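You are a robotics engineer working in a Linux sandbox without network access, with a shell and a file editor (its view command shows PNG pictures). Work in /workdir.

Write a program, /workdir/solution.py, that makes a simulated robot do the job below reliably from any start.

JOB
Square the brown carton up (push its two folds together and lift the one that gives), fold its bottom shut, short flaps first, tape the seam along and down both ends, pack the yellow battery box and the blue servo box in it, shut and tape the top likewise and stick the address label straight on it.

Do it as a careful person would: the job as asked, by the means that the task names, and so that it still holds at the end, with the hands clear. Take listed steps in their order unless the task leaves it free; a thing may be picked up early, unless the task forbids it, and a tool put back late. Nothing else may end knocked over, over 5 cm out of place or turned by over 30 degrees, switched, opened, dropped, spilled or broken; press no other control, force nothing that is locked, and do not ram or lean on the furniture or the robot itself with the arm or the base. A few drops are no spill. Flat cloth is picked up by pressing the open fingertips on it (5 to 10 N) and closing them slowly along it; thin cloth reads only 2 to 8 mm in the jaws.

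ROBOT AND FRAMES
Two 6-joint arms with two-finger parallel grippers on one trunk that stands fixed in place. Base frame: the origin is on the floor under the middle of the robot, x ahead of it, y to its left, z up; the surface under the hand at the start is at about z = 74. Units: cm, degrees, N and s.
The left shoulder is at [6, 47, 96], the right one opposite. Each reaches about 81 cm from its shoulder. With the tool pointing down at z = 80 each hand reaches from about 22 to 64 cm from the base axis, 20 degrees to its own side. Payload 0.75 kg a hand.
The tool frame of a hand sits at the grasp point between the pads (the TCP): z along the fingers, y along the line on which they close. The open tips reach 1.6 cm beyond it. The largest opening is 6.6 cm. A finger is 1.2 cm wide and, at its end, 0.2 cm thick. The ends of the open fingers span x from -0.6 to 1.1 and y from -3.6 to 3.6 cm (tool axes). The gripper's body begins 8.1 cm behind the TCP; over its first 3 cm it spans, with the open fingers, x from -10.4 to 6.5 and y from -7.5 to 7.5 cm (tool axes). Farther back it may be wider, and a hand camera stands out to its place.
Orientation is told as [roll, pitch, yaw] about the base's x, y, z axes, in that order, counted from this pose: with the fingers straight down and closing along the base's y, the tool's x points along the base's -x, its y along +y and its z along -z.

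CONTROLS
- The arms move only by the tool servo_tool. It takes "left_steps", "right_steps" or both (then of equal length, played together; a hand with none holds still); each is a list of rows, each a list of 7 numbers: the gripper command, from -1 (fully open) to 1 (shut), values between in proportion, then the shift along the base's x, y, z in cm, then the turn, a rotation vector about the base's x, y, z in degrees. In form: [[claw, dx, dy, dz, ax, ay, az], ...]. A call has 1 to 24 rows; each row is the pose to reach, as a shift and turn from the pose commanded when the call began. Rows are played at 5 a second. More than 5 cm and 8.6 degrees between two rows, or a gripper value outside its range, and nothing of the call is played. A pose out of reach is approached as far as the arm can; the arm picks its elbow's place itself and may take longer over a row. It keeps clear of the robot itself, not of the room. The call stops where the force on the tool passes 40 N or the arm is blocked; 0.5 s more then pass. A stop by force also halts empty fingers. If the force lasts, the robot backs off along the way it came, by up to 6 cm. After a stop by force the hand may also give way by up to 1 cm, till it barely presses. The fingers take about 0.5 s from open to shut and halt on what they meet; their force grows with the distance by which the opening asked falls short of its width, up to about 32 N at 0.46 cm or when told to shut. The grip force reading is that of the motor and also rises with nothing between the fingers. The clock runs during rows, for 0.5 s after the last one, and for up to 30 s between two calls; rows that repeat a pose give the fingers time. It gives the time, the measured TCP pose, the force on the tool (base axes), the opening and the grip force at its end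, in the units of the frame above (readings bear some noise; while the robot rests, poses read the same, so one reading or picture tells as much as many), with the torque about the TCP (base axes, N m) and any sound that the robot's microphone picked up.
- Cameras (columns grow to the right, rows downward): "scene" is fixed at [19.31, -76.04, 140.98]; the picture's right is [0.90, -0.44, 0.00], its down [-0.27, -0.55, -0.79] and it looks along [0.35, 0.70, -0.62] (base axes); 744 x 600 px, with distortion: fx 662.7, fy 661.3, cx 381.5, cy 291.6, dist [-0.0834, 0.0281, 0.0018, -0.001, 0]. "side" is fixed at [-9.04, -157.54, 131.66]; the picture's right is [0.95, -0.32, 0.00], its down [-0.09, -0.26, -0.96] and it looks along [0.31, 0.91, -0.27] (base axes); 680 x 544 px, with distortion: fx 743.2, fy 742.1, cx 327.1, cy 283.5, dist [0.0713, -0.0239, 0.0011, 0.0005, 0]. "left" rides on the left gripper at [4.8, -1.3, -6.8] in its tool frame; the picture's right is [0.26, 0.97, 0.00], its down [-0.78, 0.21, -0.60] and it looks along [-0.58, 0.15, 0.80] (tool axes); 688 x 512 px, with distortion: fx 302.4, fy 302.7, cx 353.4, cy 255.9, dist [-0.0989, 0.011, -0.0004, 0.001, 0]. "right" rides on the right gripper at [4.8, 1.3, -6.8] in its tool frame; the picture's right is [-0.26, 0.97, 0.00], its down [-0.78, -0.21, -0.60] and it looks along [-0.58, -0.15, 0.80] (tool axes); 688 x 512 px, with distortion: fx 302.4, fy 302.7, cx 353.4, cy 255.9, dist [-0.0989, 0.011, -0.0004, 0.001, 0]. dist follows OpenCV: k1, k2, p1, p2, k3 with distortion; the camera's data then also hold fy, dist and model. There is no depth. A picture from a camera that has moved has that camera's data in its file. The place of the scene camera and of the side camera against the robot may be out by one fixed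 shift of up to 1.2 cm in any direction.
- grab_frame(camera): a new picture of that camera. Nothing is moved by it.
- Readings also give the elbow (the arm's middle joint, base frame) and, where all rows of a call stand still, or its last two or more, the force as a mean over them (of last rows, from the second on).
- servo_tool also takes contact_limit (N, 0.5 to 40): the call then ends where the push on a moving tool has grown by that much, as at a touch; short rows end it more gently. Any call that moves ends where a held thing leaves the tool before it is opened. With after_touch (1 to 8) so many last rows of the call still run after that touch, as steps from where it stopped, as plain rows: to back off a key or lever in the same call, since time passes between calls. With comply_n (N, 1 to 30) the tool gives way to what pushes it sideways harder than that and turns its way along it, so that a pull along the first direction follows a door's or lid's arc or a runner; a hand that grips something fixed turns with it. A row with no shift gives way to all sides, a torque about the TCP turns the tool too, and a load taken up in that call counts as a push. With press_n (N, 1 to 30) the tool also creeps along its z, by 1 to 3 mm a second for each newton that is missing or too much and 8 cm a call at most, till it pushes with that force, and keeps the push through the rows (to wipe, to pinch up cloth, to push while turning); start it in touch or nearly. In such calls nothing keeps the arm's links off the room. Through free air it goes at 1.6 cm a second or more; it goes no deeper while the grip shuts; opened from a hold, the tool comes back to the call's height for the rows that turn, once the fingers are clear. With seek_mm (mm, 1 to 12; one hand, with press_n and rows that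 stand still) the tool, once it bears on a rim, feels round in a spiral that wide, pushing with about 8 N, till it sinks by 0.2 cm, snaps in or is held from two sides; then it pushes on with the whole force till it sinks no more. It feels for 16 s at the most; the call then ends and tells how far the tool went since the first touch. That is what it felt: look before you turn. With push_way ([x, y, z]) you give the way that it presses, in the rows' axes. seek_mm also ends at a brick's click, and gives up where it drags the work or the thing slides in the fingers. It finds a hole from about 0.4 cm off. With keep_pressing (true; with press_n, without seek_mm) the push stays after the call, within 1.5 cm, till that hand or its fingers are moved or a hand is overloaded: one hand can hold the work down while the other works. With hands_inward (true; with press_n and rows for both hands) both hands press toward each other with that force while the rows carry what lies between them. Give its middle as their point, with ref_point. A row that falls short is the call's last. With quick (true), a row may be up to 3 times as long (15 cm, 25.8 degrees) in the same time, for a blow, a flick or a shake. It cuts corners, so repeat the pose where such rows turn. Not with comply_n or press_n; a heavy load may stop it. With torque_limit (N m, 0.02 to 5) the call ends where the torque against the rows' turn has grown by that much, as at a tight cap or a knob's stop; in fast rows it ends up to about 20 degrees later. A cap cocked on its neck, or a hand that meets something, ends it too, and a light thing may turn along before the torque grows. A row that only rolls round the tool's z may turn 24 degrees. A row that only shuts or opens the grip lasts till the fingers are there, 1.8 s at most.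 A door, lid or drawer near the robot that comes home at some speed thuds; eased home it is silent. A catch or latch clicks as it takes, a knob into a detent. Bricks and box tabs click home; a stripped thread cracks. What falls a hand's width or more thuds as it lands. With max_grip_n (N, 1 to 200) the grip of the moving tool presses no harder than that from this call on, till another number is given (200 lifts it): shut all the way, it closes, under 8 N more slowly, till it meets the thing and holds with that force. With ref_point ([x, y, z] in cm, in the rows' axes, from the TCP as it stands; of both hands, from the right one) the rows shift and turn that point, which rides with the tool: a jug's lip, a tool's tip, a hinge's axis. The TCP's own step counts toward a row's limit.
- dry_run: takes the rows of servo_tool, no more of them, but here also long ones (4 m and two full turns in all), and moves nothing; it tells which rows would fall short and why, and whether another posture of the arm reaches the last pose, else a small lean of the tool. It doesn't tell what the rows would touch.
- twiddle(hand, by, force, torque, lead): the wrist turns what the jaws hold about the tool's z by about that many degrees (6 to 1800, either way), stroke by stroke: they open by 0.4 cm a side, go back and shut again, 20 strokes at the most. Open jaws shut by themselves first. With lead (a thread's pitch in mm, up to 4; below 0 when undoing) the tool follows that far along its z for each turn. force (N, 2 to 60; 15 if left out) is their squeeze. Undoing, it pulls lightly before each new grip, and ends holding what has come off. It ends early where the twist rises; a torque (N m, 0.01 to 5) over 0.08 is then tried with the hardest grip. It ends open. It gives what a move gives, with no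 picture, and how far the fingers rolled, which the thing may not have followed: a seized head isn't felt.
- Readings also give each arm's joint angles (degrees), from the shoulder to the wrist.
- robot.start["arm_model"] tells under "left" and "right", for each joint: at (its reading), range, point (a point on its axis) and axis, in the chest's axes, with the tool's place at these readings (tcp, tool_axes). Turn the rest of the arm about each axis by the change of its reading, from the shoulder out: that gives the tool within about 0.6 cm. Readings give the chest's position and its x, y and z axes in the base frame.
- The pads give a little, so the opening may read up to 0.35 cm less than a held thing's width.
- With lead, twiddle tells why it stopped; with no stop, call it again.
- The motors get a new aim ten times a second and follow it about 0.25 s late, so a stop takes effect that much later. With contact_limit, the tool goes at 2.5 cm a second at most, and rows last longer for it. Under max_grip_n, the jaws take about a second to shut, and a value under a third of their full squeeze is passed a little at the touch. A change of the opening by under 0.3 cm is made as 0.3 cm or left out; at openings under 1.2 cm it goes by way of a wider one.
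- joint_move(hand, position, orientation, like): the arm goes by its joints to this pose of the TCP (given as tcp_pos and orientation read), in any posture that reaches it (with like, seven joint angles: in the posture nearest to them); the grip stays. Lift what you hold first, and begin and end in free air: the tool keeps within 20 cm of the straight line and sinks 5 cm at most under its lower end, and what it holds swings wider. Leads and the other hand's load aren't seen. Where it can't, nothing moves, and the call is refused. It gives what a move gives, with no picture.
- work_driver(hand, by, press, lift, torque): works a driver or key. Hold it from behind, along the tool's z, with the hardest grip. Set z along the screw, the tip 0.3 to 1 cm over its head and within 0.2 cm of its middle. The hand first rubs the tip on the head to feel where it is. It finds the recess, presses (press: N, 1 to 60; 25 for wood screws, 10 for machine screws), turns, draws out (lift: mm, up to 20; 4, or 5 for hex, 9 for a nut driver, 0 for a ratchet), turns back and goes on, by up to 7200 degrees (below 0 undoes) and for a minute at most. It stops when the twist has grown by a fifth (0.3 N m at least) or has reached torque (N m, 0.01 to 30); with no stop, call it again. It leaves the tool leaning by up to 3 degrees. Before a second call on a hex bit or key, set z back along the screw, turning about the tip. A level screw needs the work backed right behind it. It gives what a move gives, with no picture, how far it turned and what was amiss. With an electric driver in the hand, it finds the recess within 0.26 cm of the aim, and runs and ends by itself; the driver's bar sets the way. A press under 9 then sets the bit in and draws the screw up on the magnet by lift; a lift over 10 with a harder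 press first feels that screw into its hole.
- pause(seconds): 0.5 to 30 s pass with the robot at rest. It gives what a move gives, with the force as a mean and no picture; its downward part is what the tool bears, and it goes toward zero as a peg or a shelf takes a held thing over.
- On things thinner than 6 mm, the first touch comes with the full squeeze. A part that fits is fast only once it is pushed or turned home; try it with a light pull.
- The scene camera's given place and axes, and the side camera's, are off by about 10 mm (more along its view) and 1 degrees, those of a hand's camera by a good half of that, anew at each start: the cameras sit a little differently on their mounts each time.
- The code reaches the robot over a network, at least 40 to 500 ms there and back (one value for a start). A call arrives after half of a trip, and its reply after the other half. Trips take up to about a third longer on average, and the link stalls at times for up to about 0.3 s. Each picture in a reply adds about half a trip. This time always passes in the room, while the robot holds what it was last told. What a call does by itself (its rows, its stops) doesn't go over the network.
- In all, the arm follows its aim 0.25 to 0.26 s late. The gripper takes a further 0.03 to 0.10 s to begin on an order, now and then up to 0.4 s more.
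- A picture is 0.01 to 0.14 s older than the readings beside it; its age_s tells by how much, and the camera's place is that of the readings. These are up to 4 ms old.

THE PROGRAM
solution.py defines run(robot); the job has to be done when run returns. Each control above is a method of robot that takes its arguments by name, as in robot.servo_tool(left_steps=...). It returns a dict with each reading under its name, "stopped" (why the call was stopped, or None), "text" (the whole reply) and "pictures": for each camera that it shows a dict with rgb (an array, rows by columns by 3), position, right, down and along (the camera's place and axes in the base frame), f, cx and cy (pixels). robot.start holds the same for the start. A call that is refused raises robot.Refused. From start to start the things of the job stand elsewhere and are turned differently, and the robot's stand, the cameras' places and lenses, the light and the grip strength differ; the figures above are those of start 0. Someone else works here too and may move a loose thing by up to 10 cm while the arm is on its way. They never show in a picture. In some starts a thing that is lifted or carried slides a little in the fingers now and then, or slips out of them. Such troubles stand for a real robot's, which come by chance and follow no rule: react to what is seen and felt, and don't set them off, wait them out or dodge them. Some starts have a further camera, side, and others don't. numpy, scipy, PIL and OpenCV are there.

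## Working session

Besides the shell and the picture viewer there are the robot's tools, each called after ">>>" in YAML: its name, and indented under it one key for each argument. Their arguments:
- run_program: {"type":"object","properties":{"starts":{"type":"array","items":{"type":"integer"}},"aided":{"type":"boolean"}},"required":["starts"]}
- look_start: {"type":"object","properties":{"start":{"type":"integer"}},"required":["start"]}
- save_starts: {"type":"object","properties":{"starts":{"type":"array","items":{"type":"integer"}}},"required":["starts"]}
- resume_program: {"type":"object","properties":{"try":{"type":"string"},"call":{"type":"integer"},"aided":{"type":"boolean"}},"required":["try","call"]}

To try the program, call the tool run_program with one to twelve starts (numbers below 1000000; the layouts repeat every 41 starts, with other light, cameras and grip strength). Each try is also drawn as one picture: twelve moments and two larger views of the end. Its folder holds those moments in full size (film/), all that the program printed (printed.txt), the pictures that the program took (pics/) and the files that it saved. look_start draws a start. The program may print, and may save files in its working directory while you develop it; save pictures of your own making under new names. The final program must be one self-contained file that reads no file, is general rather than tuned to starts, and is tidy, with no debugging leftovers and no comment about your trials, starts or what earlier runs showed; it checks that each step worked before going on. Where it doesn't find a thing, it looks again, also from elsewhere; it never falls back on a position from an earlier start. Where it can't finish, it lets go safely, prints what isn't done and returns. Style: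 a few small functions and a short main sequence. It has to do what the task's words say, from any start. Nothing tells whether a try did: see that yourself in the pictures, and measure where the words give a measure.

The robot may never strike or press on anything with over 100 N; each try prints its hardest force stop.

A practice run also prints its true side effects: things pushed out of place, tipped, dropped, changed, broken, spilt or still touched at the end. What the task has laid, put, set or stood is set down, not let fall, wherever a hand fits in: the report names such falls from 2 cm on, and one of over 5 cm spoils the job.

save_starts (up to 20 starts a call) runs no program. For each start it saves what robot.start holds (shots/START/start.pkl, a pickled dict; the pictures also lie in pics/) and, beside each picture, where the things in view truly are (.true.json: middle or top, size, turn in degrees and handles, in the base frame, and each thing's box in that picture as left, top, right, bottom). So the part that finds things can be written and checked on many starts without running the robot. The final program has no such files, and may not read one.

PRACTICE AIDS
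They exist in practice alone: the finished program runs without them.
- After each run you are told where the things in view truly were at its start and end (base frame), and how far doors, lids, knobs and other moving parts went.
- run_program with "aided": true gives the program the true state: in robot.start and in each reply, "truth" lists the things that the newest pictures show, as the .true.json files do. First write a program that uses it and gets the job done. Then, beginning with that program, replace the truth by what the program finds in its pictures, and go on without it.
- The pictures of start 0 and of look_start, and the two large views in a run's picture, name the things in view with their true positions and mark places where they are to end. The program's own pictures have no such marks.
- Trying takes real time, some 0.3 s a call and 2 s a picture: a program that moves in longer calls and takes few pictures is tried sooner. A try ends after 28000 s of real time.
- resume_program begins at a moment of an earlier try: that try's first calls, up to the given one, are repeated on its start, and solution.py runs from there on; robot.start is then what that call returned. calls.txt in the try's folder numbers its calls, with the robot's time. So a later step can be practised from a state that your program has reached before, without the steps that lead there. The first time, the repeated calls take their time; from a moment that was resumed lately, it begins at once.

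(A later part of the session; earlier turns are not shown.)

>>> run_program:
  starts: [139,128,146,145,148,144,124,137,153,131]
  aided: true

```text
start 139: the program ran to its end; ended at 782 s after 326 calls; force stops 0; side effects: none; picture: runs/115_start139/film.png
truly, at the start (base frame, cm): brown carton middle [49.7, -18.3, 74.2], turned -101.0 degrees; yellow battery box middle [35.3, -0.9, 75.7], turned -176.0 degrees; brown carton inside top [45.8, -17.5, 81.3], turned -101.0 degrees; blue servo box middle [35.6, 8.6, 75.4], turned -177.0 degrees; address label middle [48.7, 1.2, 81.5], turned -98.0 degrees; label feeder middle [51.2, 0.9, 77.7], turned -98.0 degrees; brown carton back bottom flap middle [39.1, -30.5, 75.1], turned to 0.0 degrees (shut 90.0, open 0.0); brown carton front bottom flap middle [41.7, -16.7, 74.2], turned to 0.0 degrees (shut 90.0, open 0.0); brown carton left bottom flap middle [42.7, -13.9, 74.8], turned to 0.0 degrees (shut 90.0, open 0.0); brown carton right bottom flap middle [39.0, -33.5, 74.4], turned to -0.0 degrees (shut 90.0, open 0.0); brown carton back wall middle [47.1, -32.0, 75.1], turned to 178.0 degrees (shut 90.0, open 0.0); brown carton left wall middle [50.3, -15.3, 74.8], turned to 2.0 degrees (shut 90.0, open 0.0); brown carton right wall middle [46.6, -35.0, 74.4], turned to 2.0 degrees (shut 90.0, open 0.0); brown carton back top flap middle [55.1, -33.5, 75.1], turned to 0.0 degrees (shut 90.0, open 0.0); brown carton left top flap middle [57.9, -16.7, 74.8], turned to 0.0 degrees (shut 90.0, open 0.0); brown carton front top flap middle [57.7, -19.8, 74.2], turned to 0.0 degrees (shut 90.0, open 0.0)
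truly, at the end (base frame, cm): brown carton middle [35.9, -14.6, 74.2], turned -60.0 degrees; yellow battery box middle [47.0, -48.7, 75.7], turned -160.0 degrees; brown carton inside top [32.4, -16.5, 81.3], turned -60.0 degrees; blue servo box middle [34.4, -50.5, 75.4], turned 90.0 degrees; address label middle [48.7, 1.2, 81.5], turned -98.0 degrees; brown carton left wall middle [34.4, -11.9, 74.8], turned to 2.0 degrees (shut 90.0, open 0.0); brown carton left bottom flap middle [27.6, -15.8, 74.8], turned to 0.0 degrees (shut 90.0, open 0.0); brown carton back bottom flap middle [35.7, -30.7, 75.1], turned to -0.0 degrees (shut 90.0, open 0.0); brown carton front bottom flap middle [28.8, -18.6, 74.2], turned to 0.1 degrees (shut 90.0, open 0.0); brown carton left top flap middle [41.1, -8.1, 74.8], turned to 0.0 degrees (shut 90.0, open 0.0); brown carton right bottom flap middle [37.6, -33.2, 74.4], turned to 0.0 degrees (shut 90.0, open 0.0); brown carton front top flap middle [42.9, -10.5, 74.2], turned to 0.0 degrees (shut 90.0, open 0.0); brown carton back wall middle [42.8, -26.7, 75.1], turned to 178.0 degrees (shut 90.0, open 0.0); brown carton right wall middle [44.3, -29.3, 74.4], turned to 2.0 degrees (shut 90.0, open 0.0); brown carton back top flap middle [49.9, -22.7, 75.1], turned to 0.0 degrees (shut 90.0, open 0.0); label feeder middle [51.2, 0.9, 77.7], turned -98.0 degrees
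truly, parts that move: brown carton back bottom flap turns from 90 (shut) to 0 (open) degrees: 0 at the start, 0 to 0 on the way, -0 at the end; brown carton front bottom flap turns from 90 (shut) to 0 (open) degrees: 0 at the start, 0 to 0.1 on the way, 0.1 at the end; brown carton left bottom flap turns from 90 (shut) to 0 (open) degrees: 0 at the start, 0 to 0 on the way, 0 at the end; brown carton right bottom flap turns from 90 (shut) to 0 (open) degrees: -0 at the start, -0 to -0 on the way, 0 at the end; brown carton back wall turns from 90 (shut) to 0 (open) degrees: 178 at the start, 178 to 178 on the way, 178 at the end; brown carton left wall turns from 90 (shut) to 0 (open) degrees: 2 at the start, 2 to 2 on the way, 2 at the end; brown carton right wall turns from 90 (shut) to 0 (open) degrees: 2 at the start, 2 to 2 on the way, 2 at the end; brown carton back top flap turns from 90 (shut) to 0 (open) degrees: 0 at the start, 0 to 0 on the way, 0 at the end

start 128: the program ran to its end; ended at 2379 s after 1033 calls; force stops 0; side effects: none; picture: runs/115_start128/film.png
truly, at the start (base frame, cm): brown carton middle [43.1, -21.9, 74.2], turned -83.0 degrees; yellow battery box middle [45.2, 4.0, 75.7], turned -53.0 degrees; brown carton inside top [39.1, -22.4, 81.3], turned -83.0 degrees; blue servo box middle [34.4, -5.9, 75.4], turned 165.0 degrees; address label middle [54.9, -0.8, 81.5], turned -88.0 degrees; brown carton left bottom flap middle [35.0, -19.9, 74.8], turned to 0.0 degrees (shut 90.0, open 0.0); brown carton front bottom flap middle [35.0, -22.9, 74.2], turned to 0.0 degrees (shut 90.0, open 0.0); brown carton left wall middle [42.7, -19.0, 74.8], turned to 2.0 degrees (shut 90.0, open 0.0); brown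 carton back bottom flap middle [36.7, -36.8, 75.1], turned to 0.0 degrees (shut 90.0, open 0.0); brown carton back wall middle [44.8, -35.8, 75.1], turned to 178.0 degrees (shut 90.0, open 0.0); brown carton right bottom flap middle [37.5, -39.8, 74.4], turned to -0.0 degrees (shut 90.0, open 0.0); brown carton right wall middle [45.1, -38.8, 74.4], turned to 2.0 degrees (shut 90.0, open 0.0); brown carton left top flap middle [50.4, -18.0, 74.8], turned to 0.0 degrees (shut 90.0, open 0.0); brown carton front top flap middle [51.1, -21.0, 74.2], turned to 0.0 degrees (shut 90.0, open 0.0); brown carton back top flap middle [52.8, -34.8, 75.1], turned to 0.0 degrees (shut 90.0, open 0.0); label feeder middle [57.5, -0.7, 77.7], turned -88.0 degrees
truly, at the end (base frame, cm): brown carton middle [33.3, -20.3, 78.7], turned 161.0 degrees; address label middle [34.8, -13.3, 83.5], turned -110.0 degrees; red tape gun middle [48.0, -52.4, 76.9], turned -5.0 degrees; brown carton front top flap middle [34.5, -17.0, 83.3], turned to 90.5 degrees (shut 90.0, open 0.0)
truly, parts that move: brown carton left bottom flap turns from 90 (shut) to 0 (open) degrees: 0 at the start, 0 to 171.2 on the way, 92.6 at the end; brown carton front bottom flap turns from 90 (shut) to 0 (open) degrees: 0 at the start, -3.1 to 90.8 on the way, 90 at the end; brown carton left wall turns from 90 (shut) to 0 (open) degrees: 2 at the start, 2 to 135 on the way, 87.2 at the end; brown carton back bottom flap turns from 90 (shut) to 0 (open) degrees: 0 at the start, -53.1 to 90.5 on the way, 90 at the end; brown carton back wall turns from 90 (shut) to 0 (open) degrees: 178 at the start, 45 to 178 on the way, 92.8 at the end; brown carton right bottom flap turns from 90 (shut) to 0 (open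) degrees: -0 at the start, -0.6 to 171.2 on the way, 94.1 at the end; brown carton right wall turns from 90 (shut) to 0 (open) degrees: 2 at the start, 2 to 135 on the way, 87.2 at the end; brown carton left top flap turns from 90 (shut) to 0 (open) degrees: 0 at the start, -0.1 to 171.5 on the way, 98.7 at the end

start 146: the program ran to its end; ended at 2516 s after 1304 calls; force stops 0; side effects: none; picture: runs/115_start146/film.png
truly, at the start (base frame, cm): brown carton middle [47.0, -20.6, 74.2], turned -91.0 degrees; yellow battery box middle [45.7, -2.1, 75.7], turned -120.0 degrees; brown carton inside top [43.1, -20.5, 81.3], turned -91.0 degrees; blue servo box middle [34.8, -3.0, 75.4], turned 21.0 degrees; address label middle [54.8, 1.8, 81.5], turned -90.0 degrees; brown carton left bottom flap middle [39.4, -17.4, 74.8], turned to 0.0 degrees (shut 90.0, open 0.0); brown carton front bottom flap middle [38.9, -20.4, 74.2], turned to 0.0 degrees (shut 90.0, open 0.0); brown carton back bottom flap middle [38.6, -34.4, 75.1], turned to 0.0 degrees (shut 90.0, open 0.0); brown carton left wall middle [47.1, -17.6, 74.8], turned to 2.0 degrees (shut 90.0, open 0.0); brown carton right bottom flap middle [38.9, -37.4, 74.4], turned to -0.0 degrees (shut 90.0, open 0.0); brown carton back wall middle [46.7, -34.6, 75.1], turned to 178.0 degrees (shut 90.0, open 0.0); label feeder middle [57.4, 1.8, 77.7], turned -90.0 degrees; brown carton right wall middle [46.6, -37.6, 74.4], turned to 2.0 degrees (shut 90.0, open 0.0); brown carton left top flap middle [54.9, -17.8, 74.8], turned to 0.0 degrees (shut 90.0, open 0.0); brown carton front top flap middle [55.2, -20.8, 74.2], turned to 0.0 degrees (shut 90.0, open 0.0); brown carton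 back top flap middle [54.8, -34.8, 75.1], turned to 0.0 degrees (shut 90.0, open 0.0)
truly, at the end (base frame, cm): brown carton middle [34.3, -18.9, 78.7], turned 160.0 degrees; address label middle [35.9, -11.8, 83.5], turned -111.0 degrees; red tape gun middle [46.3, -52.8, 76.9], turned -3.0 degrees
truly, parts that move: brown carton left bottom flap turns from 90 (shut) to 0 (open) degrees: 0 at the start, 0 to 168.9 on the way, 92.6 at the end; brown carton front bottom flap turns from 90 (shut) to 0 (open) degrees: 0 at the start, -1.5 to 90.8 on the way, 90 at the end; brown carton back bottom flap turns from 90 (shut) to 0 (open) degrees: 0 at the start, -44.8 to 90.7 on the way, 90 at the end; brown carton left wall turns from 90 (shut) to 0 (open) degrees: 2 at the start, 2 to 135 on the way, 87.2 at the end; brown carton right bottom flap turns from 90 (shut) to 0 (open) degrees: -0 at the start, -0.7 to 170.5 on the way, 92.9 at the end; brown carton back wall turns from 90 (shut) to 0 (open) degrees: 178 at the start, 45 to 178 on the way, 92.8 at the end; brown carton right wall turns from 90 (shut) to 0 (open) degrees: 2 at the start, 2 to 135 on the way, 87.2 at the end; brown carton left top flap turns from 90 (shut) to 0 (open) degrees: 0 at the start, 0 to 167.3 on the way, 96.7 at the end

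start 145: the program ran to its end; ended at 2292 s after 1116 calls; force stops 0; side effects: none; picture: runs/115_start145/film.png
truly, at the start (base frame, cm): brown carton middle [30.7, -10.5, 74.2], turned -81.0 degrees; yellow battery box middle [38.0, 10.5, 75.7], turned -92.0 degrees; brown carton inside top [26.8, -11.2, 81.3], turned -81.0 degrees; blue servo box middle [29.7, 9.4, 75.4], turned -49.0 degrees; address label middle [50.3, 11.3, 81.5], turned -70.0 degrees; label feeder middle [52.7, 12.2, 77.7], turned -70.0 degrees; brown carton left top flap middle [37.9, -6.3, 74.8], turned to 0.0 degrees (shut 90.0, open 0.0); brown carton left wall middle [30.3, -7.5, 74.8], turned to 2.0 degrees (shut 90.0, open 0.0); brown carton front top flap middle [38.8, -9.2, 74.2], turned to 0.0 degrees (shut 90.0, open 0.0); brown carton left bottom flap middle [22.6, -8.8, 74.8], turned to 0.0 degrees (shut 90.0, open 0.0); brown carton back wall middle [33.0, -24.3, 75.1], turned to 178.0 degrees (shut 90.0, open 0.0); brown carton back bottom flap middle [25.0, -25.6, 75.1], turned to 0.0 degrees (shut 90.0, open 0.0); brown carton back top flap middle [41.1, -23.0, 75.1], turned to 0.0 degrees (shut 90.0, open 0.0); brown carton front bottom flap middle [22.7, -11.8, 74.2], turned to 0.0 degrees (shut 90.0, open 0.0); red tape gun middle [42.8, -38.6, 76.9], turned 2.0 degrees; carton leaflet middle [72.4, -6.0, 87.3], turned -92.0 degrees
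truly, at the end (base frame, cm): brown carton middle [34.4, -18.7, 78.7], turned 161.0 degrees; address label middle [35.9, -11.6, 83.5], turned -109.0 degrees; red tape gun middle [42.7, -38.6, 76.9], turned 2.0 degrees
truly, parts that move: brown carton left top flap turns from 90 (shut) to 0 (open) degrees: 0 at the start, -0.7 to 171.1 on the way, 99.2 at the end; brown carton left wall turns from 90 (shut) to 0 (open) degrees: 2 at the start, 2 to 135 on the way, 87.2 at the end; brown carton front top flap turns from 90 (shut) to 0 (open) degrees: 0 at the start, -0.7 to 90.7 on the way, 90.6 at the end; brown carton left bottom flap turns from 90 (shut) to 0 (open) degrees: 0 at the start, 0 to 170.4 on the way, 93.8 at the end; brown carton back wall turns from 90 (shut) to 0 (open) degrees: 178 at the start, 45 to 178 on the way, 92.8 at the end; brown carton back bottom flap turns from 90 (shut) to 0 (open) degrees: 0 at the start, -45.8 to 90.5 on the way, 90 at the end; brown carton back top flap turns from 90 (shut) to 0 (open) degrees: 0 at the start, -0.2 to 90.7 on the way, 90.6 at the end; brown carton front bottom flap turns from 90 (shut) to 0 (open) degrees: 0 at the start, -1.5 to 90.7 on the way, 90 at the end

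start 148: the program ran to its end; ended at 2052 s after 985 calls; force stops 0; side effects: none; picture: runs/115_start148/film.png
truly, at the start (base frame, cm): brown carton middle [34.5, -12.6, 74.2], turned -53.0 degrees; yellow battery box middle [41.4, 5.7, 75.7], turned -66.0 degrees; brown carton inside top [31.4, -15.0, 81.3], turned -53.0 degrees; blue servo box middle [29.6, 5.8, 75.4], turned 49.0 degrees; address label middle [51.3, 7.2, 81.5], turned -81.0 degrees; brown carton back bottom flap middle [36.5, -28.7, 75.1], turned to 0.0 degrees (shut 90.0, open 0.0); brown carton back wall middle [43.0, -23.8, 75.1], turned to 178.0 degrees (shut 90.0, open 0.0); brown carton right bottom flap middle [38.6, -30.9, 74.4], turned to -0.0 degrees (shut 90.0, open 0.0); brown carton right wall middle [44.8, -26.2, 74.4], turned to 2.0 degrees (shut 90.0, open 0.0); brown carton front bottom flap middle [28.0, -17.5, 74.2], turned to 0.0 degrees (shut 90.0, open 0.0); brown carton left bottom flap middle [26.5, -14.9, 74.8], turned to 0.0 degrees (shut 90.0, open 0.0); brown carton left wall middle [32.7, -10.2, 74.8], turned to 2.0 degrees (shut 90.0, open 0.0); brown carton back top flap middle [49.5, -18.9, 75.1], turned to 0.0 degrees (shut 90.0, open 0.0); brown carton right top flap middle [51.0, -21.5, 74.4], turned to -0.0 degrees (shut 90.0, open 0.0); brown carton front top flap middle [41.0, -7.7, 74.2], turned to 0.0 degrees (shut 90.0, open 0.0); brown carton left top flap middle [38.9, -5.6, 74.8], turned to 0.0 degrees (shut 90.0, open 0.0)
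truly, at the end (base frame, cm): brown carton middle [34.7, -18.6, 78.7], turned 159.0 degrees; address label middle [36.3, -11.4, 83.5], turned -111.0 degrees; red tape gun middle [44.6, -47.6, 76.9], turned 8.0 degrees
truly, parts that move: brown carton back bottom flap turns from 90 (shut) to 0 (open) degrees: 0 at the start, -47.1 to 90.6 on the way, 90 at the end; brown carton back wall turns from 90 (shut) to 0 (open) degrees: 178 at the start, 45 to 178 on the way, 92.7 at the end; brown carton right bottom flap turns from 90 (shut) to 0 (open) degrees: -0 at the start, -0.4 to 170 on the way, 94.5 at the end; brown carton right wall turns from 90 (shut) to 0 (open) degrees: 2 at the start, 2 to 135 on the way, 87.3 at the end; brown carton front bottom flap turns from 90 (shut) to 0 (open) degrees: 0 at the start, -1.6 to 90.8 on the way, 90 at the end; brown carton left bottom flap turns from 90 (shut) to 0 (open) degrees: 0 at the start, 0 to 170.7 on the way, 92.8 at the end; brown carton left wall turns from 90 (shut) to 0 (open) degrees: 2 at the start, 2 to 135 on the way, 87.3 at the end; brown carton back top flap turns from 90 (shut) to 0 (open) degrees: 0 at the start, -0.4 to 90.5 on the way, 90.4 at the end

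start 144: the program ran to its end; ended at 2378 s after 1026 calls; force stops 0; side effects: none; picture: runs/115_start144/film.png
truly, at the start (base frame, cm): brown carton middle [41.4, -5.5, 74.2], turned -52.0 degrees; yellow battery box middle [45.2, 17.9, 75.7], turned -90.0 degrees; brown carton inside top [38.3, -8.0, 81.3], turned -52.0 degrees; blue servo box middle [32.9, 15.3, 75.4], turned 44.0 degrees; address label middle [55.2, 18.6, 81.5], turned -86.0 degrees; brown carton left bottom flap middle [33.4, -8.0, 74.8], turned to 0.0 degrees (shut 90.0, open 0.0); brown carton front bottom flap middle [35.0, -10.6, 74.2], turned to 0.0 degrees (shut 90.0, open 0.0); brown carton left wall middle [39.5, -3.2, 74.8], turned to 2.0 degrees (shut 90.0, open 0.0); brown carton back bottom flap middle [43.7, -21.5, 75.1], turned to 0.0 degrees (shut 90.0, open 0.0); brown carton left top flap middle [45.6, 1.7, 74.8], turned to 0.0 degrees (shut 90.0, open 0.0); brown carton back wall middle [50.1, -16.5, 75.1], turned to 178.0 degrees (shut 90.0, open 0.0); brown carton right bottom flap middle [45.9, -23.7, 74.4], turned to -0.0 degrees (shut 90.0, open 0.0); brown carton front top flap middle [47.8, -0.5, 74.2], turned to 0.0 degrees (shut 90.0, open 0.0); label feeder middle [57.8, 18.8, 77.7], turned -86.0 degrees; brown carton back top flap middle [56.4, -11.4, 75.1], turned to 0.0 degrees (shut 90.0, open 0.0); red tape gun middle [50.6, -35.1, 76.9], turned -5.0 degrees
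truly, at the end (base frame, cm): brown carton middle [34.6, -18.6, 78.7], turned 160.0 degrees; address label middle [36.2, -11.6, 83.5], turned -110.0 degrees; red tape gun middle [50.4, -35.4, 76.9], turned -6.0 degrees
truly, parts that move: brown carton left bottom flap turns from 90 (shut) to 0 (open) degrees: 0 at the start, 0 to 169.9 on the way, 94.9 at the end; brown carton front bottom flap turns from 90 (shut) to 0 (open) degrees: 0 at the start, -1.7 to 91 on the way, 90 at the end; brown carton left wall turns from 90 (shut) to 0 (open) degrees: 2 at the start, 2 to 135 on the way, 87.3 at the end; brown carton back bottom flap turns from 90 (shut) to 0 (open) degrees: 0 at the start, -46 to 90.8 on the way, 90 at the end; brown carton left top flap turns from 90 (shut) to 0 (open) degrees: 0 at the start, -0.3 to 167.3 on the way, 95.2 at the end; brown carton back wall turns from 90 (shut) to 0 (open) degrees: 178 at the start, 45 to 178 on the way, 92.7 at the end; brown carton right bottom flap turns from 90 (shut) to 0 (open) degrees: -0 at the start, -0.5 to 172 on the way, 97.6 at the end; brown carton front top flap turns from 90 (shut) to 0 (open) degrees: 0 at the start, -1.6 to 90.5 on the way, 90.4 at the end

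start 124: the program ran to its end; ended at 2173 s after 1044 calls; force stops 0; side effects: none; picture: runs/115_start124/film.png
truly, at the start (base frame, cm): brown carton middle [44.4, 2.7, 74.2], turned -99.0 degrees; yellow battery box middle [45.4, 21.2, 75.7], turned 25.0 degrees; brown carton inside top [40.5, 3.3, 81.3], turned -99.0 degrees; blue servo box middle [33.7, 26.7, 75.4], turned 150.0 degrees; address label middle [59.0, 22.5, 81.5], turned -81.0 degrees; brown carton back bottom flap middle [34.1, -9.8, 75.1], turned to 0.0 degrees (shut 90.0, open 0.0); brown carton front bottom flap middle [36.4, 4.0, 74.2], turned to 0.0 degrees (shut 90.0, open 0.0); brown carton left bottom flap middle [37.3, 6.9, 74.8], turned to 0.0 degrees (shut 90.0, open 0.0); brown carton right bottom flap middle [34.0, -12.8, 74.4], turned to -0.0 degrees (shut 90.0, open 0.0); brown carton back wall middle [42.1, -11.1, 75.1], turned to 178.0 degrees (shut 90.0, open 0.0); brown carton left wall middle [44.9, 5.6, 74.8], turned to 2.0 degrees (shut 90.0, open 0.0); brown carton right wall middle [41.6, -14.1, 74.4], turned to 2.0 degrees (shut 90.0, open 0.0); label feeder middle [61.6, 22.9, 77.7], turned -81.0 degrees; brown carton back top flap middle [50.2, -12.5, 75.1], turned to 0.0 degrees (shut 90.0, open 0.0); brown carton left top flap middle [52.6, 4.4, 74.8], turned to 0.0 degrees (shut 90.0, open 0.0); brown carton front top flap middle [52.5, 1.3, 74.2], turned to 0.0 degrees (shut 90.0, open 0.0)
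truly, at the end (base frame, cm): brown carton middle [34.4, -19.1, 78.7], turned 159.0 degrees; address label middle [35.8, -12.0, 83.5], turned -112.0 degrees; red tape gun middle [50.9, -29.5, 76.9], turned -2.0 degrees
truly, parts that move: brown carton back bottom flap turns from 90 (shut) to 0 (open) degrees: 0 at the start, -47.2 to 90.8 on the way, 90 at the end; brown carton front bottom flap turns from 90 (shut) to 0 (open) degrees: 0 at the start, -1.3 to 90.9 on the way, 90 at the end; brown carton left bottom flap turns from 90 (shut) to 0 (open) degrees: 0 at the start, 0 to 170.7 on the way, 94 at the end; brown carton right bottom flap turns from 90 (shut) to 0 (open) degrees: -0 at the start, -0.7 to 170.5 on the way, 94.1 at the end; brown carton back wall turns from 90 (shut) to 0 (open) degrees: 178 at the start, 45 to 178 on the way, 92.7 at the end; brown carton left wall turns from 90 (shut) to 0 (open) degrees: 2 at the start, 2 to 135 on the way, 87.3 at the end; brown carton right wall turns from 90 (shut) to 0 (open) degrees: 2 at the start, 2 to 135 on the way, 87.3 at the end; brown carton back top flap turns from 90 (shut) to 0 (open) degrees: 0 at the start, -1.3 to 90.6 on the way, 90.5 at the end

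start 137: the program ran to its end; ended at 2292 s after 1031 calls; force stops 0; side effects: none; picture: runs/115_start137/film.png
truly, at the start (base frame, cm): brown carton middle [44.8, -6.5, 74.2], turned -118.0 degrees; yellow battery box middle [47.5, 16.6, 75.7], turned 169.0 degrees; brown carton inside top [41.3, -4.7, 81.3], turned -118.0 degrees; blue servo box middle [33.0, 9.1, 75.4], turned 13.0 degrees; address label middle [60.3, 17.2, 81.5], turned -91.0 degrees; brown carton back wall middle [38.2, -18.9, 75.1], turned to 178.0 degrees (shut 90.0, open 0.0); brown carton right wall middle [36.8, -21.5, 74.4], turned to 2.0 degrees (shut 90.0, open 0.0); brown carton back bottom flap middle [31.0, -15.0, 75.1], turned to 0.0 degrees (shut 90.0, open 0.0); brown carton back top flap middle [45.4, -22.7, 75.1], turned to 0.0 degrees (shut 90.0, open 0.0); brown carton right bottom flap middle [30.0, -17.9, 74.4], turned to -0.0 degrees (shut 90.0, open 0.0); brown carton right top flap middle [43.6, -25.2, 74.4], turned to -0.0 degrees (shut 90.0, open 0.0); brown carton left wall middle [46.2, -3.9, 74.8], turned to 2.0 degrees (shut 90.0, open 0.0); brown carton front bottom flap middle [37.6, -2.7, 74.2], turned to 0.0 degrees (shut 90.0, open 0.0); brown carton front top flap middle [52.0, -10.3, 74.2], turned to 0.0 degrees (shut 90.0, open 0.0); brown carton left bottom flap middle [39.4, -0.2, 74.8], turned to 0.0 degrees (shut 90.0, open 0.0); brown carton left top flap middle [53.0, -7.5, 74.8], turned to 0.0 degrees (shut 90.0, open 0.0)
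truly, at the end (base frame, cm): brown carton middle [34.4, -18.8, 78.7], turned 161.0 degrees; brown carton inside top [36.7, -12.0, 74.8], turned 161.0 degrees; address label middle [36.0, -11.7, 83.5], turned -109.0 degrees; red tape gun middle [45.2, -38.8, 76.9], turned 5.0 degrees
truly, parts that move: brown carton back wall turns from 90 (shut) to 0 (open) degrees: 178 at the start, 45 to 178 on the way, 92.6 at the end; brown carton right wall turns from 90 (shut) to 0 (open) degrees: 2 at the start, 2 to 135 on the way, 87.4 at the end; brown carton back bottom flap turns from 90 (shut) to 0 (open) degrees: 0 at the start, -46.6 to 90.6 on the way, 90 at the end; brown carton back top flap turns from 90 (shut) to 0 (open) degrees: 0 at the start, -2.2 to 90.6 on the way, 90.5 at the end; brown carton right bottom flap turns from 90 (shut) to 0 (open) degrees: -0 at the start, -2.6 to 170 on the way, 94.5 at the end; brown carton right top flap turns from 90 (shut) to 0 (open) degrees: -0 at the start, -0 to 166.6 on the way, 96.8 at the end; brown carton left wall turns from 90 (shut) to 0 (open) degrees: 2 at the start, 2 to 135 on the way, 87.4 at the end; brown carton front bottom flap turns from 90 (shut) to 0 (open) degrees: 0 at the start, -1.5 to 90.8 on the way, 90 at the end

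start 153: the program ran to its end; ended at 2329 s after 1062 calls; force stops 0; side effects: none; picture: runs/115_start153/film.png
truly, at the start (base frame, cm): brown carton middle [37.3, 3.1, 74.2], turned -75.0 degrees; yellow battery box middle [45.1, 23.2, 75.7], turned 93.0 degrees; brown carton inside top [33.4, 2.1, 81.3], turned -75.0 degrees; blue servo box middle [37.5, 20.2, 75.4], turned -72.0 degrees; address label middle [57.4, 19.8, 81.5], turned -84.0 degrees; brown carton back bottom flap middle [32.9, -12.5, 75.1], turned to 0.0 degrees (shut 90.0, open 0.0); brown carton back wall middle [40.8, -10.4, 75.1], turned to 178.0 degrees (shut 90.0, open 0.0); brown carton front bottom flap middle [29.4, 1.1, 74.2], turned to 0.0 degrees (shut 90.0, open 0.0); brown carton right bottom flap middle [34.1, -15.3, 74.4], turned to -0.0 degrees (shut 90.0, open 0.0); brown carton right wall middle [41.6, -13.4, 74.4], turned to 2.0 degrees (shut 90.0, open 0.0); brown carton left bottom flap middle [29.0, 4.1, 74.8], turned to 0.0 degrees (shut 90.0, open 0.0); brown carton left wall middle [36.5, 6.0, 74.8], turned to 2.0 degrees (shut 90.0, open 0.0); brown carton back top flap middle [48.7, -8.4, 75.1], turned to 0.0 degrees (shut 90.0, open 0.0); brown carton right top flap middle [49.0, -11.4, 74.4], turned to -0.0 degrees (shut 90.0, open 0.0); brown carton front top flap middle [45.1, 5.2, 74.2], turned to 0.0 degrees (shut 90.0, open 0.0); brown carton left top flap middle [44.0, 8.0, 74.8], turned to 0.0 degrees (shut 90.0, open 0.0)
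truly, at the end (base frame, cm): brown carton middle [34.7, -18.8, 78.7], turned 160.0 degrees; address label middle [36.5, -11.6, 83.5], turned -111.0 degrees; red tape gun middle [47.3, -33.3, 76.9], turned 2.0 degrees
truly, parts that move: brown carton back bottom flap turns from 90 (shut) to 0 (open) degrees: 0 at the start, -51.9 to 90.6 on the way, 90 at the end; brown carton back wall turns from 90 (shut) to 0 (open) degrees: 178 at the start, 45 to 178 on the way, 92.7 at the end; brown carton front bottom flap turns from 90 (shut) to 0 (open) degrees: 0 at the start, -0.8 to 90.8 on the way, 90 at the end; brown carton right bottom flap turns from 90 (shut) to 0 (open) degrees: -0 at the start, -0.4 to 169.2 on the way, 93.9 at the end; brown carton right wall turns from 90 (shut) to 0 (open) degrees: 2 at the start, 2 to 135 on the way, 87.3 at the end; brown carton left bottom flap turns from 90 (shut) to 0 (open) degrees: 0 at the start, 0 to 170.6 on the way, 94.9 at the end; brown carton left wall turns from 90 (shut) to 0 (open) degrees: 2 at the start, 2 to 135 on the way, 87.3 at the end; brown carton back top flap turns from 90 (shut) to 0 (open) degrees: 0 at the start, -1.4 to 90.5 on the way, 90.5 at the end

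start 131: the program ran to its end; ended at 2225 s after 1035 calls; force stops 1, the hardest at 40 N; side effects: none; picture: runs/115_start131/film.png
truly, at the start (base frame, cm): brown carton middle [50.6, -6.1, 74.2], turned -93.0 degrees; yellow battery box middle [32.0, 3.1, 75.7], turned -143.0 degrees; brown carton inside top [46.7, -5.8, 81.3], turned -93.0 degrees; blue servo box middle [34.1, 15.7, 75.4], turned -101.0 degrees; address label middle [55.9, 13.9, 81.5], turned -93.0 degrees; brown carton back bottom flap middle [41.7, -19.5, 75.1], turned to 0.0 degrees (shut 90.0, open 0.0); brown carton right bottom flap middle [41.9, -22.6, 74.4], turned to -0.0 degrees (shut 90.0, open 0.0); brown carton left bottom flap middle [43.1, -2.6, 74.8], turned to 0.0 degrees (shut 90.0, open 0.0); brown carton front bottom flap middle [42.5, -5.6, 74.2], turned to 0.0 degrees (shut 90.0, open 0.0); brown carton back wall middle [49.8, -20.0, 75.1], turned to 178.0 degrees (shut 90.0, open 0.0); label feeder middle [58.5, 13.8, 77.7], turned -93.0 degrees; brown carton right wall middle [49.6, -23.1, 74.4], turned to 2.0 degrees (shut 90.0, open 0.0); brown carton left wall middle [50.8, -3.1, 74.8], turned to 2.0 degrees (shut 90.0, open 0.0); brown carton back top flap middle [57.9, -20.5, 75.1], turned to 0.0 degrees (shut 90.0, open 0.0); brown carton right top flap middle [57.3, -23.5, 74.4], turned to -0.0 degrees (shut 90.0, open 0.0); brown carton left top flap middle [58.6, -3.5, 74.8], turned to 0.0 degrees (shut 90.0, open 0.0)
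truly, at the end (base frame, cm): brown carton middle [34.3, -18.6, 78.7], turned 158.0 degrees; address label middle [36.3, -11.7, 83.5], turned -113.0 degrees; red tape gun middle [40.7, -44.6, 76.9], turned 0.0 degrees
truly, parts that move: brown carton back bottom flap turns from 90 (shut) to 0 (open) degrees: 0 at the start, -52.5 to 90.6 on the way, 90 at the end; brown carton right bottom flap turns from 90 (shut) to 0 (open) degrees: -0 at the start, -0.4 to 170.1 on the way, 91.3 at the end; brown carton left bottom flap turns from 90 (shut) to 0 (open) degrees: 0 at the start, -0.2 to 170.9 on the way, 95.2 at the end; brown carton front bottom flap turns from 90 (shut) to 0 (open) degrees: 0 at the start, -2.2 to 90.8 on the way, 90 at the end; brown carton back wall turns from 90 (shut) to 0 (open) degrees: 178 at the start, 45 to 178 on the way, 92.6 at the end; brown carton right wall turns from 90 (shut) to 0 (open) degrees: 2 at the start, 2 to 135 on the way, 87.4 at the end; brown carton left wall turns from 90 (shut) to 0 (open) degrees: 2 at the start, 2 to 135 on the way, 87.4 at the end; brown carton back top flap turns from 90 (shut) to 0 (open) degrees: 0 at the start, -3.3 to 90.5 on the way, 90.5 at the end
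```

```bash
cd /workdir; python3 s.py 115
```

```text
### 115_start124 END
   drags 1 prises 1 pushes 1 creases 4 snaps 2 standing 0.75 seat 1.06 confirm 0.57 hang 0.80 tape 6.2/4.7 4.5/8.0 stuck [-0.93  0.04] -0.7 1.56
### 115_start128 END
   drags 2 prises 1 pushes 1 creases 4 snaps 2 standing 0.80 seat 1.15 confirm 0.74 hang 0.93 tape 6.5/6.5 8.0/8.0 stuck [-0.66  0.14] -0.6 1.66
### 115_start131 END
  s3 a move was cut short (stopped in row 1 (right hand): the force on the tool passed its limit at 40 N (the readi <- lift_flap reach check [186]
   drags 1 prises 1 pushes 1 creases 4 snaps 3 standing 0.80 seat 1.05 confirm 0.53 hang 0.92 tape 6.5/6.5 8.0/8.0 stuck [-0.35  0.08] -1.0 1.5
### 115_start137 END
   drags 1 prises 1 pushes 1 creases 4 snaps 2 standing 0.81 seat 0.98 confirm 0.71 hang 1.01 tape 6.5/6.7 8.0/8.0 stuck [-0.47  0.19] -1.0 1.8
### 115_start139 GAVE UP
  s2 a move was cut short (stopped in row 7 (right hand): the held thing left the tool; the commanded pose is now t <- park_box pick_box check [95]
  s3 the hand meets nothing to press on <- square_up prise_open bear [196]
  s3 the hand meets nothing to press on <- square_up prise_open bear [256]
  s3 the hand meets nothing to press on <- square_up prise_open bear [316]
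   drags 3 prises 0 pushes 0 creases 0 snaps 0     tape
### 115_start144 END
   drags 1 prises 1 pushes 1 creases 4 snaps 3 standing 0.78 seat 0.95 confirm 0.74 hang 0.80 tape 6.5/6.2 8.0/8.0 stuck [-0.54  0.09] -0.3 1.56
### 115_start145 END
  s2 a move was cut short (stopped in row 6 (right hand): the held thing left the tool; the commanded pose is now t <- park_box pick_box check [101]
  s9 the blue box has slipped <- pack_blue pack_box lower_box [685]
  s12 a thing is not where it was seen <- stick_label take_label confirm [996]
   drags 1 prises 1 pushes 1 creases 4 snaps 3 standing 0.52 seat 1.02 confirm 0.68 hang 0.92 tape 4.2/6.5 8.0/8.0 stuck [-0.54  0.09] 0.1 1.61
### 115_start146 END
  s11 the tape does not run along the seam and down both ends <- shut_and_tape [891]
  s11 the tape does not run along the seam and down both ends <- shut_and_tape [1043]
   drags 1 prises 1 pushes 1 creases 4 snaps 4 standing 0.80 seat 0.93 confirm 0.67 hang 0.91 tape 6.5/6.5 8.0/1.0 8.0/1.0 8.0/8.0 stuck [-0.65  0.19] -0.5 1.68
### 115_start148 END
   drags 1 prises 1 pushes 1 creases 4 snaps 3 standing 0.73 seat 1.04 confirm 0.73 hang 0.98 tape 6.5/6.5 8.0/8.0 stuck [-0.77  0.14] -1.1 1.75
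### 115_start153 END
   drags 1 prises 1 pushes 1 creases 4 snaps 3 standing 0.78 seat 1.09 confirm 0.65 hang 0.94 tape 4.5/6.5 8.0/8.0 stuck [-0.44  0.36] -0.4 1.38
```

```bash
cd /workdir && echo 139; awk '/== 2/{f=1} f' runs/115_start139/log.txt | grep -v -E "fits|CKPT" | cut -c1-190 | head -32; echo; echo 131; awk '/== 3/{f=1} /== 4/{f=0} f' runs/115_start131/log.txt | grep -v -E "fits|CKPT" | cut -c1-190 | sed -n 4,20p
```

```text
139
== 2 moving the boxes aside (t=247)
   seen yellow [35.66 -0.54  5.25] err [-0.02 -0.11] 0.2 z 75.7
   grasp [(np.float64(0.3), 'right', (0, 0.0), 0), (np.float64(0.6), 'right', (0, 0.0), 0)]
    ![95] stopped in row 7 (right hand): the held thing left the tool; the commanded pose is now the stopped in row 7 (right hand): the held thing left the tool; the commanded pose is now th
a move was cut short (stopped in row 7 (right hand): the held thing left the tool; the commanded pose is now the measured one)
FAILED at ['1030 park_boxes', '1018 park_box', '981 pick_box', '306 check']
[95]  R(-14.1 -19.4 6.1) lag(0.0 0.0 0.0) F(-0 0 0) lw=2 lsr=7 C(50.4 -17.6 74.2) -100 t0
   seen yellow [35.6  -0.51  5.26] err [-0.09  0.02] 0.2 z 75.7
   grasp [(np.float64(0.3), 'right', (0, 0.0), 0), (np.float64(0.6), 'right', (0, 0.0), 0)]
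   landed right -0.21 aim -0.16 F 1.8 2.4
   seen blue [35.78  9.03  4.03] err [-0.03 -0.05] -0.0 z 75.4
   grasp [(np.float64(3.9), 'right', (-30, -1.05), 0), (np.float64(4.0), 'right', (30, 1.05), 0)]
   landed right -0.03 aim -0.16 F 1.2 10.1
== 3 squaring the carton up (t=395)
[160] seen R(6.9 -9.5 18.3) lag(0.0 0.0 0.1) F(5 -4 -1) lw=2 lsr=7 C(50.4 -17.6 74.2) -100 t0
[164] pressed R(11.9 0.2 1.2) lag(0.1 -0.2 -1.0) F(5 -6 22) lw=2 lsr=7 C(50.4 -17.6 74.2) -100 t0
[167] dragged R(10.8 -5.3 1.3) lag(-0.1 -0.9 -1.1) F(9 -0 14) lw=2 lsr=7 C(50.4 -17.6 74.2) -100 t0
[177] seen R(7.4 -9.6 19.1) lag(-0.0 0.0 -0.4) F(1 5 -0) lw=2 lsr=7 C(50.4 -17.6 74.2) -100 t0
   hop [ 23.95  -0.12 153.72  -1.57  -9.16 -61.14] [ 23.9  -0.1 153.5  -3.8  -8.7 -59.1] time_s: 462.2 left_tcp_pos: [27.83, 41.48, 106.21] left_orientation: [-1.6, -2.1
the hand meets nothing to press on
FAILED at ['1221 square_up', '1152 prise_open', '350 bear']
[196]  L(-0.4 -2.1 0.9) lag(-1.6 0.1 -4.0) F(-11 0 21) R(12.0 -12.4 8.2) lag(0.0 0.4 -0.2) F(1 2 2) lw=2 lsr=7 C(50.4 -17.6 74.2) -100 t0
   hop [ 21.46 -22.38 154.37 -10.17  14.17 -83.73] [ 21.4 -21.3 155.3 -10.3  13.4 -83.5] time_s: 511.5 left_tcp_pos: [34.48, -14.08, 98.47] left_orientation: [-47.4, -3.
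[219] seen R(7.3 -9.5 18.6) lag(0.0 0.0 -0.2) F(1 6 -0) lw=2 lsr=7 C(37.0 -13.5 74.2) -61 t0
[223] pressed R(12.0 0.2 1.2) lag(0.0 -0.2 -1.0) F(1 -5 25) lw=2 lsr=7 C(37.1 -13.4 74.3) -61 t1
[226] dragged R(15.3 -1.0 1.2) lag(-0.8 -0.6 -1.0) F(6 -9 17) lw=2 lsr=7 C(37.0 -17.3 74.2) -57 t0
[236] seen R(7.3 -9.5 18.6) lag(0.1 0.1 -0.3) F(1 6 0) lw=2 lsr=7 C(36.9 -16.8 74.2) -58 t0
   hop [ 22.24   0.15 153.64  -4.25  -9.35 -60.64] [ 22.3   0.2 153.4  -4.8  -8.8 -60.3] time_s: 594.3 left_tcp_pos: [27.59, 41.45, 106.45] left_orientation: [-1.9, -2.1
the hand meets nothing to press on
FAILED at ['1221 square_up', '1152 prise_open', '350 bear']
[256]  L(-0.4 -2.2 0.9) lag(-1.6 0.2 -4.1) F(-15 2 22) R(11.9 -12.3 8.2) lag(0.1 0.3 -0.2) F(0 0 1) lw=2 lsr=7 C(37.5 -18.2 74.2) -58 t0
   hop [  6.11 -33.31 142.53 -59.39  13.86  69.88] [  6.2 -33.5 143.2 -59.4  14.1  69.8] time_s: 662.8 left_tcp_pos: [27.74, 41.17, 106.19] left_orientation: [-1.8, -1.5

131
[149] dragged R(13.0 -5.2 1.3) lag(-0.0 -0.7 -1.1) F(6 -2 13) lw=2 C(39.1 -7.9 74.2) -60 t0
[159] seen R(6.8 -9.5 18.4) lag(0.0 0.1 -0.1) F(-1 8 -1) lw=2 C(38.9 -7.9 74.2) -60 t0
   hop [ 44.14   8.43 142.52  21.86 -10.46 -77.89] [ 44.1   8.5 142.3  22.3 -10.  -78.4] time_s: 400.1 left_tcp_pos: [27.75, 42.19, 105.91] left_orientation: [0.9, -1.9,
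   confirm [ 0.51 -0.32  1.23] 0.55
   landed right 0.11 aim -0.38 F 3.7 21.6
    ![186] stopped in row 1 (right hand): the force on the tool passed its limit at 40 N (the reading
a move was cut short (stopped in row 1 (right hand): the force on the tool passed its limit at 40 N (the readings are from after the stop); the commanded pose is now the measured one)
FAILED at ['1221 square_up', '1154 prise_open', '1112 lift_flap', '341 reach', '306 check']
[186]  L(3.1 -1.9 1.3) lag(-1.1 -0.1 -1.9) F(2 1 3) R(12.8 -9.7 2.7) lag(0.0 0.0 0.0) F(-0 -5 8) lw=2 C(39.5 -8.6 74.2) -58 t0
   hop [ 39.79   0.78 135.36  11.49  12.35 -88.74] [ 39.9   2.6 136.   11.8  12.1 -88.8] time_s: 450.0 left_tcp_pos: [38.25, -7.84, 98.11] left_orientation: [-44.0, -0.8
[209] seen R(6.9 -9.5 18.5) lag(-0.0 0.1 -0.1) F(-1 6 -2) lw=2 C(39.5 -8.6 74.2) -58 t0
   hop [ 41.09   8.89 141.75  16.24  -9.64 -76.  ] [ 41.    9.  141.3  15.2  -8.6 -75.2] time_s: 487.2 left_tcp_pos: [27.37, 42.12, 105.9] left_orientation: [1.1, -1.0, 
   confirm [ 0.74 -0.56  1.2 ] 0.53
   landed right 0.13 aim -0.38 F -6.7 11.3
[238] at edge L(3.2 -1.9 1.2) lag(-1.2 -0.1 -2.2) F(-7 1 14) R(13.1 -9.4 2.0) lag(-0.1 0.5 0.1) F(0 -19 16) lw=2 C(39.5 -8.6 74.2) -58 t0
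[240] flap 15 L(3.2 -1.8 1.3) lag(-1.2 -0.2 -2.2) F(-6 2 13) R(13.2 -8.9 3.4) lag(-0.2 0.8 1.1) F(1 -6 -12) bbf=-13 btf=-2 lw=2 C(39.5 -8.6 74.2) -58 t0
[242] flap 30 L(3.3 -1.8 1.3) lag(-1.3 -0.2 -2.2) F(-4 2 12) R(13.3 -8.3 5.0) lag(-0.3 0.9 1.2) F(1 -6 -12) bbf=-26 btf=-2 lw=2 C(39.5 -8.6 74.2) -58 t0
```

```bash
cd /workdir && for d in runs/115_*; do grep -E "landed right|at edge|flap 15|flap 55|pinned" $d/log.txt | grep -B1 -A3 "at edge" | sed -E 's/L\(.*\) R\(/R(/; s/ C\(.*//; s/lw=2//; s/^\[[0-9]+\]//' | tr '\n' '|' | cut -c1-330; echo; done
```

```text
   landed right 0.21 aim -0.38 F 6.8 23.7| at edge R(13.1 -9.5 1.8) lag(-0.0 0.5 0.3) F(1 -10 6) | flap 15 R(13.2 -8.9 3.6) lag(-0.2 0.7 0.9) F(1 -4 -13) bbf=-13 | flap 55 R(13.3 -6.3 7.3) lag(-0.4 0.9 1.2) F(1 -6 -12) bbf=-47 | pinned R(16.2 -8.2 0.7) lag(-0.2 -0.3 -0.7) F(1 -11 19) bbf=-23 |

   landed right 0.1 aim -0.38 F 3.4 22.4| at edge R(12.9 -9.5 2.1) lag(-0.0 -0.1 -0.0) F(1 -8 -3) | flap 15 R(13.0 -8.9 4.0) lag(-0.1 0.2 0.5) F(-0 -0 -13) bbf=-16 | flap 55 R(13.0 -6.3 7.7) lag(-0.1 0.4 0.7) F(1 -4 -11) bbf=-53 | pinned R(15.9 -8.3 0.6) lag(0.0 -0.6 -0.7) F(1 -9 17) bbf=-25 |

   landed right 0.13 aim -0.38 F -6.7 11.3| at edge R(13.1 -9.4 2.0) lag(-0.1 0.5 0.1) F(0 -19 16) | flap 15 R(13.2 -8.9 3.4) lag(-0.2 0.8 1.1) F(1 -6 -12) bbf=-13 btf=-2 | flap 55 R(13.3 -6.2 7.4) lag(-0.3 0.8 1.1) F(1 -5 -10) bbf=-52 btf=-2 | pinned R(16.1 -8.0 0.6) lag(-0.0 -0.4 -0.6) F(-1 -11 16) bbf=-29 btf=-2 |

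   landed right 0.07 aim -0.16 F 2.9 25.5| at edge R(13.1 -9.8 1.8) lag(0.0 0.3 0.2) F(0 -7 4) | flap 15 R(13.3 -9.4 3.4) lag(-0.2 0.9 1.0) F(1 -4 -12) bbf=-12 | flap 55 R(13.4 -6.8 7.2) lag(-0.3 0.9 1.1) F(4 -5 -11) bbf=-47 | pinned R(16.1 -8.6 0.6) lag(0.0 -0.3 -0.6) F(1 -12 18) bbf=-22 |


   landed right 0.08 aim -0.16 F 4.0 17.3| at edge R(12.6 -10.1 1.9) lag(0.1 0.1 0.1) F(1 -4 4) | flap 15 R(12.9 -9.6 3.6) lag(-0.2 0.5 0.9) F(-0 0 -12) bbf=-12 | flap 55 R(13.1 -7.2 7.2) lag(-0.3 0.9 1.2) F(2 -6 -9) bbf=-46 | pinned R(15.7 -9.0 0.5) lag(0.0 -0.4 -0.7) F(-0 -9 17) bbf=-20 |

   landed right 0.08 aim -0.38 F 2.9 19.7| at edge R(13.0 -9.9 1.8) lag(-0.1 0.3 0.3) F(0 -6 4)  lsr=7| flap 15 R(13.3 -9.4 3.6) lag(-0.3 0.7 0.8) F(0 -2 -12) bbf=-13  lsr=7| flap 55 R(13.4 -6.9 7.2) lag(-0.5 0.9 1.2) F(3 -6 -10) bbf=-46  lsr=7| pinned R(15.9 -8.8 0.6) lag(0.0 -0.2 -0.6) F(1 -9 17) bbf=-20  lsr=7|

   landed right 0.03 aim -0.38 F 6.2 21.8| at edge R(12.9 -9.8 1.8) lag(-0.1 0.1 0.2) F(1 -4 3) | flap 15 R(13.0 -9.3 3.5) lag(-0.2 0.6 0.9) F(-1 -3 -13) bbf=-12 | flap 55 R(13.3 -6.9 7.1) lag(-0.4 0.9 1.2) F(2 -5 -12) bbf=-45 | pinned R(15.9 -8.7 0.5) lag(-0.1 -0.4 -0.6) F(-0 -10 18) bbf=-19 |

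   landed right -0.1 aim -0.38 F 0.7 21.6| at edge R(12.9 -10.0 1.7) lag(0.1 0.1 0.1) F(-0 -4 -6) | flap 15 R(13.0 -9.6 3.5) lag(-0.1 0.6 0.8) F(-0 -1 -14) bbf=-13 | flap 55 R(13.2 -7.1 7.2) lag(-0.3 0.8 1.0) F(2 -5 -11) bbf=-47 | pinned R(15.9 -8.9 0.4) lag(0.0 -0.4 -0.7) F(-1 -9 17) bbf=-21 |

   landed right 0.1 aim -0.38 F 5.4 19.1| at edge R(12.5 -9.6 2.0) lag(0.2 0.1 0.0) F(0 -9 6) | flap 15 R(12.7 -9.0 3.8) lag(-0.0 0.4 0.6) F(1 -3 -13) bbf=-15 | flap 55 R(12.8 -6.4 7.6) lag(-0.1 0.5 0.8) F(1 -5 -10) bbf=-52 | pinned R(15.6 -8.4 0.5) lag(0.2 -0.5 -1.0) F(-1 -8 18) bbf=-24 |
```

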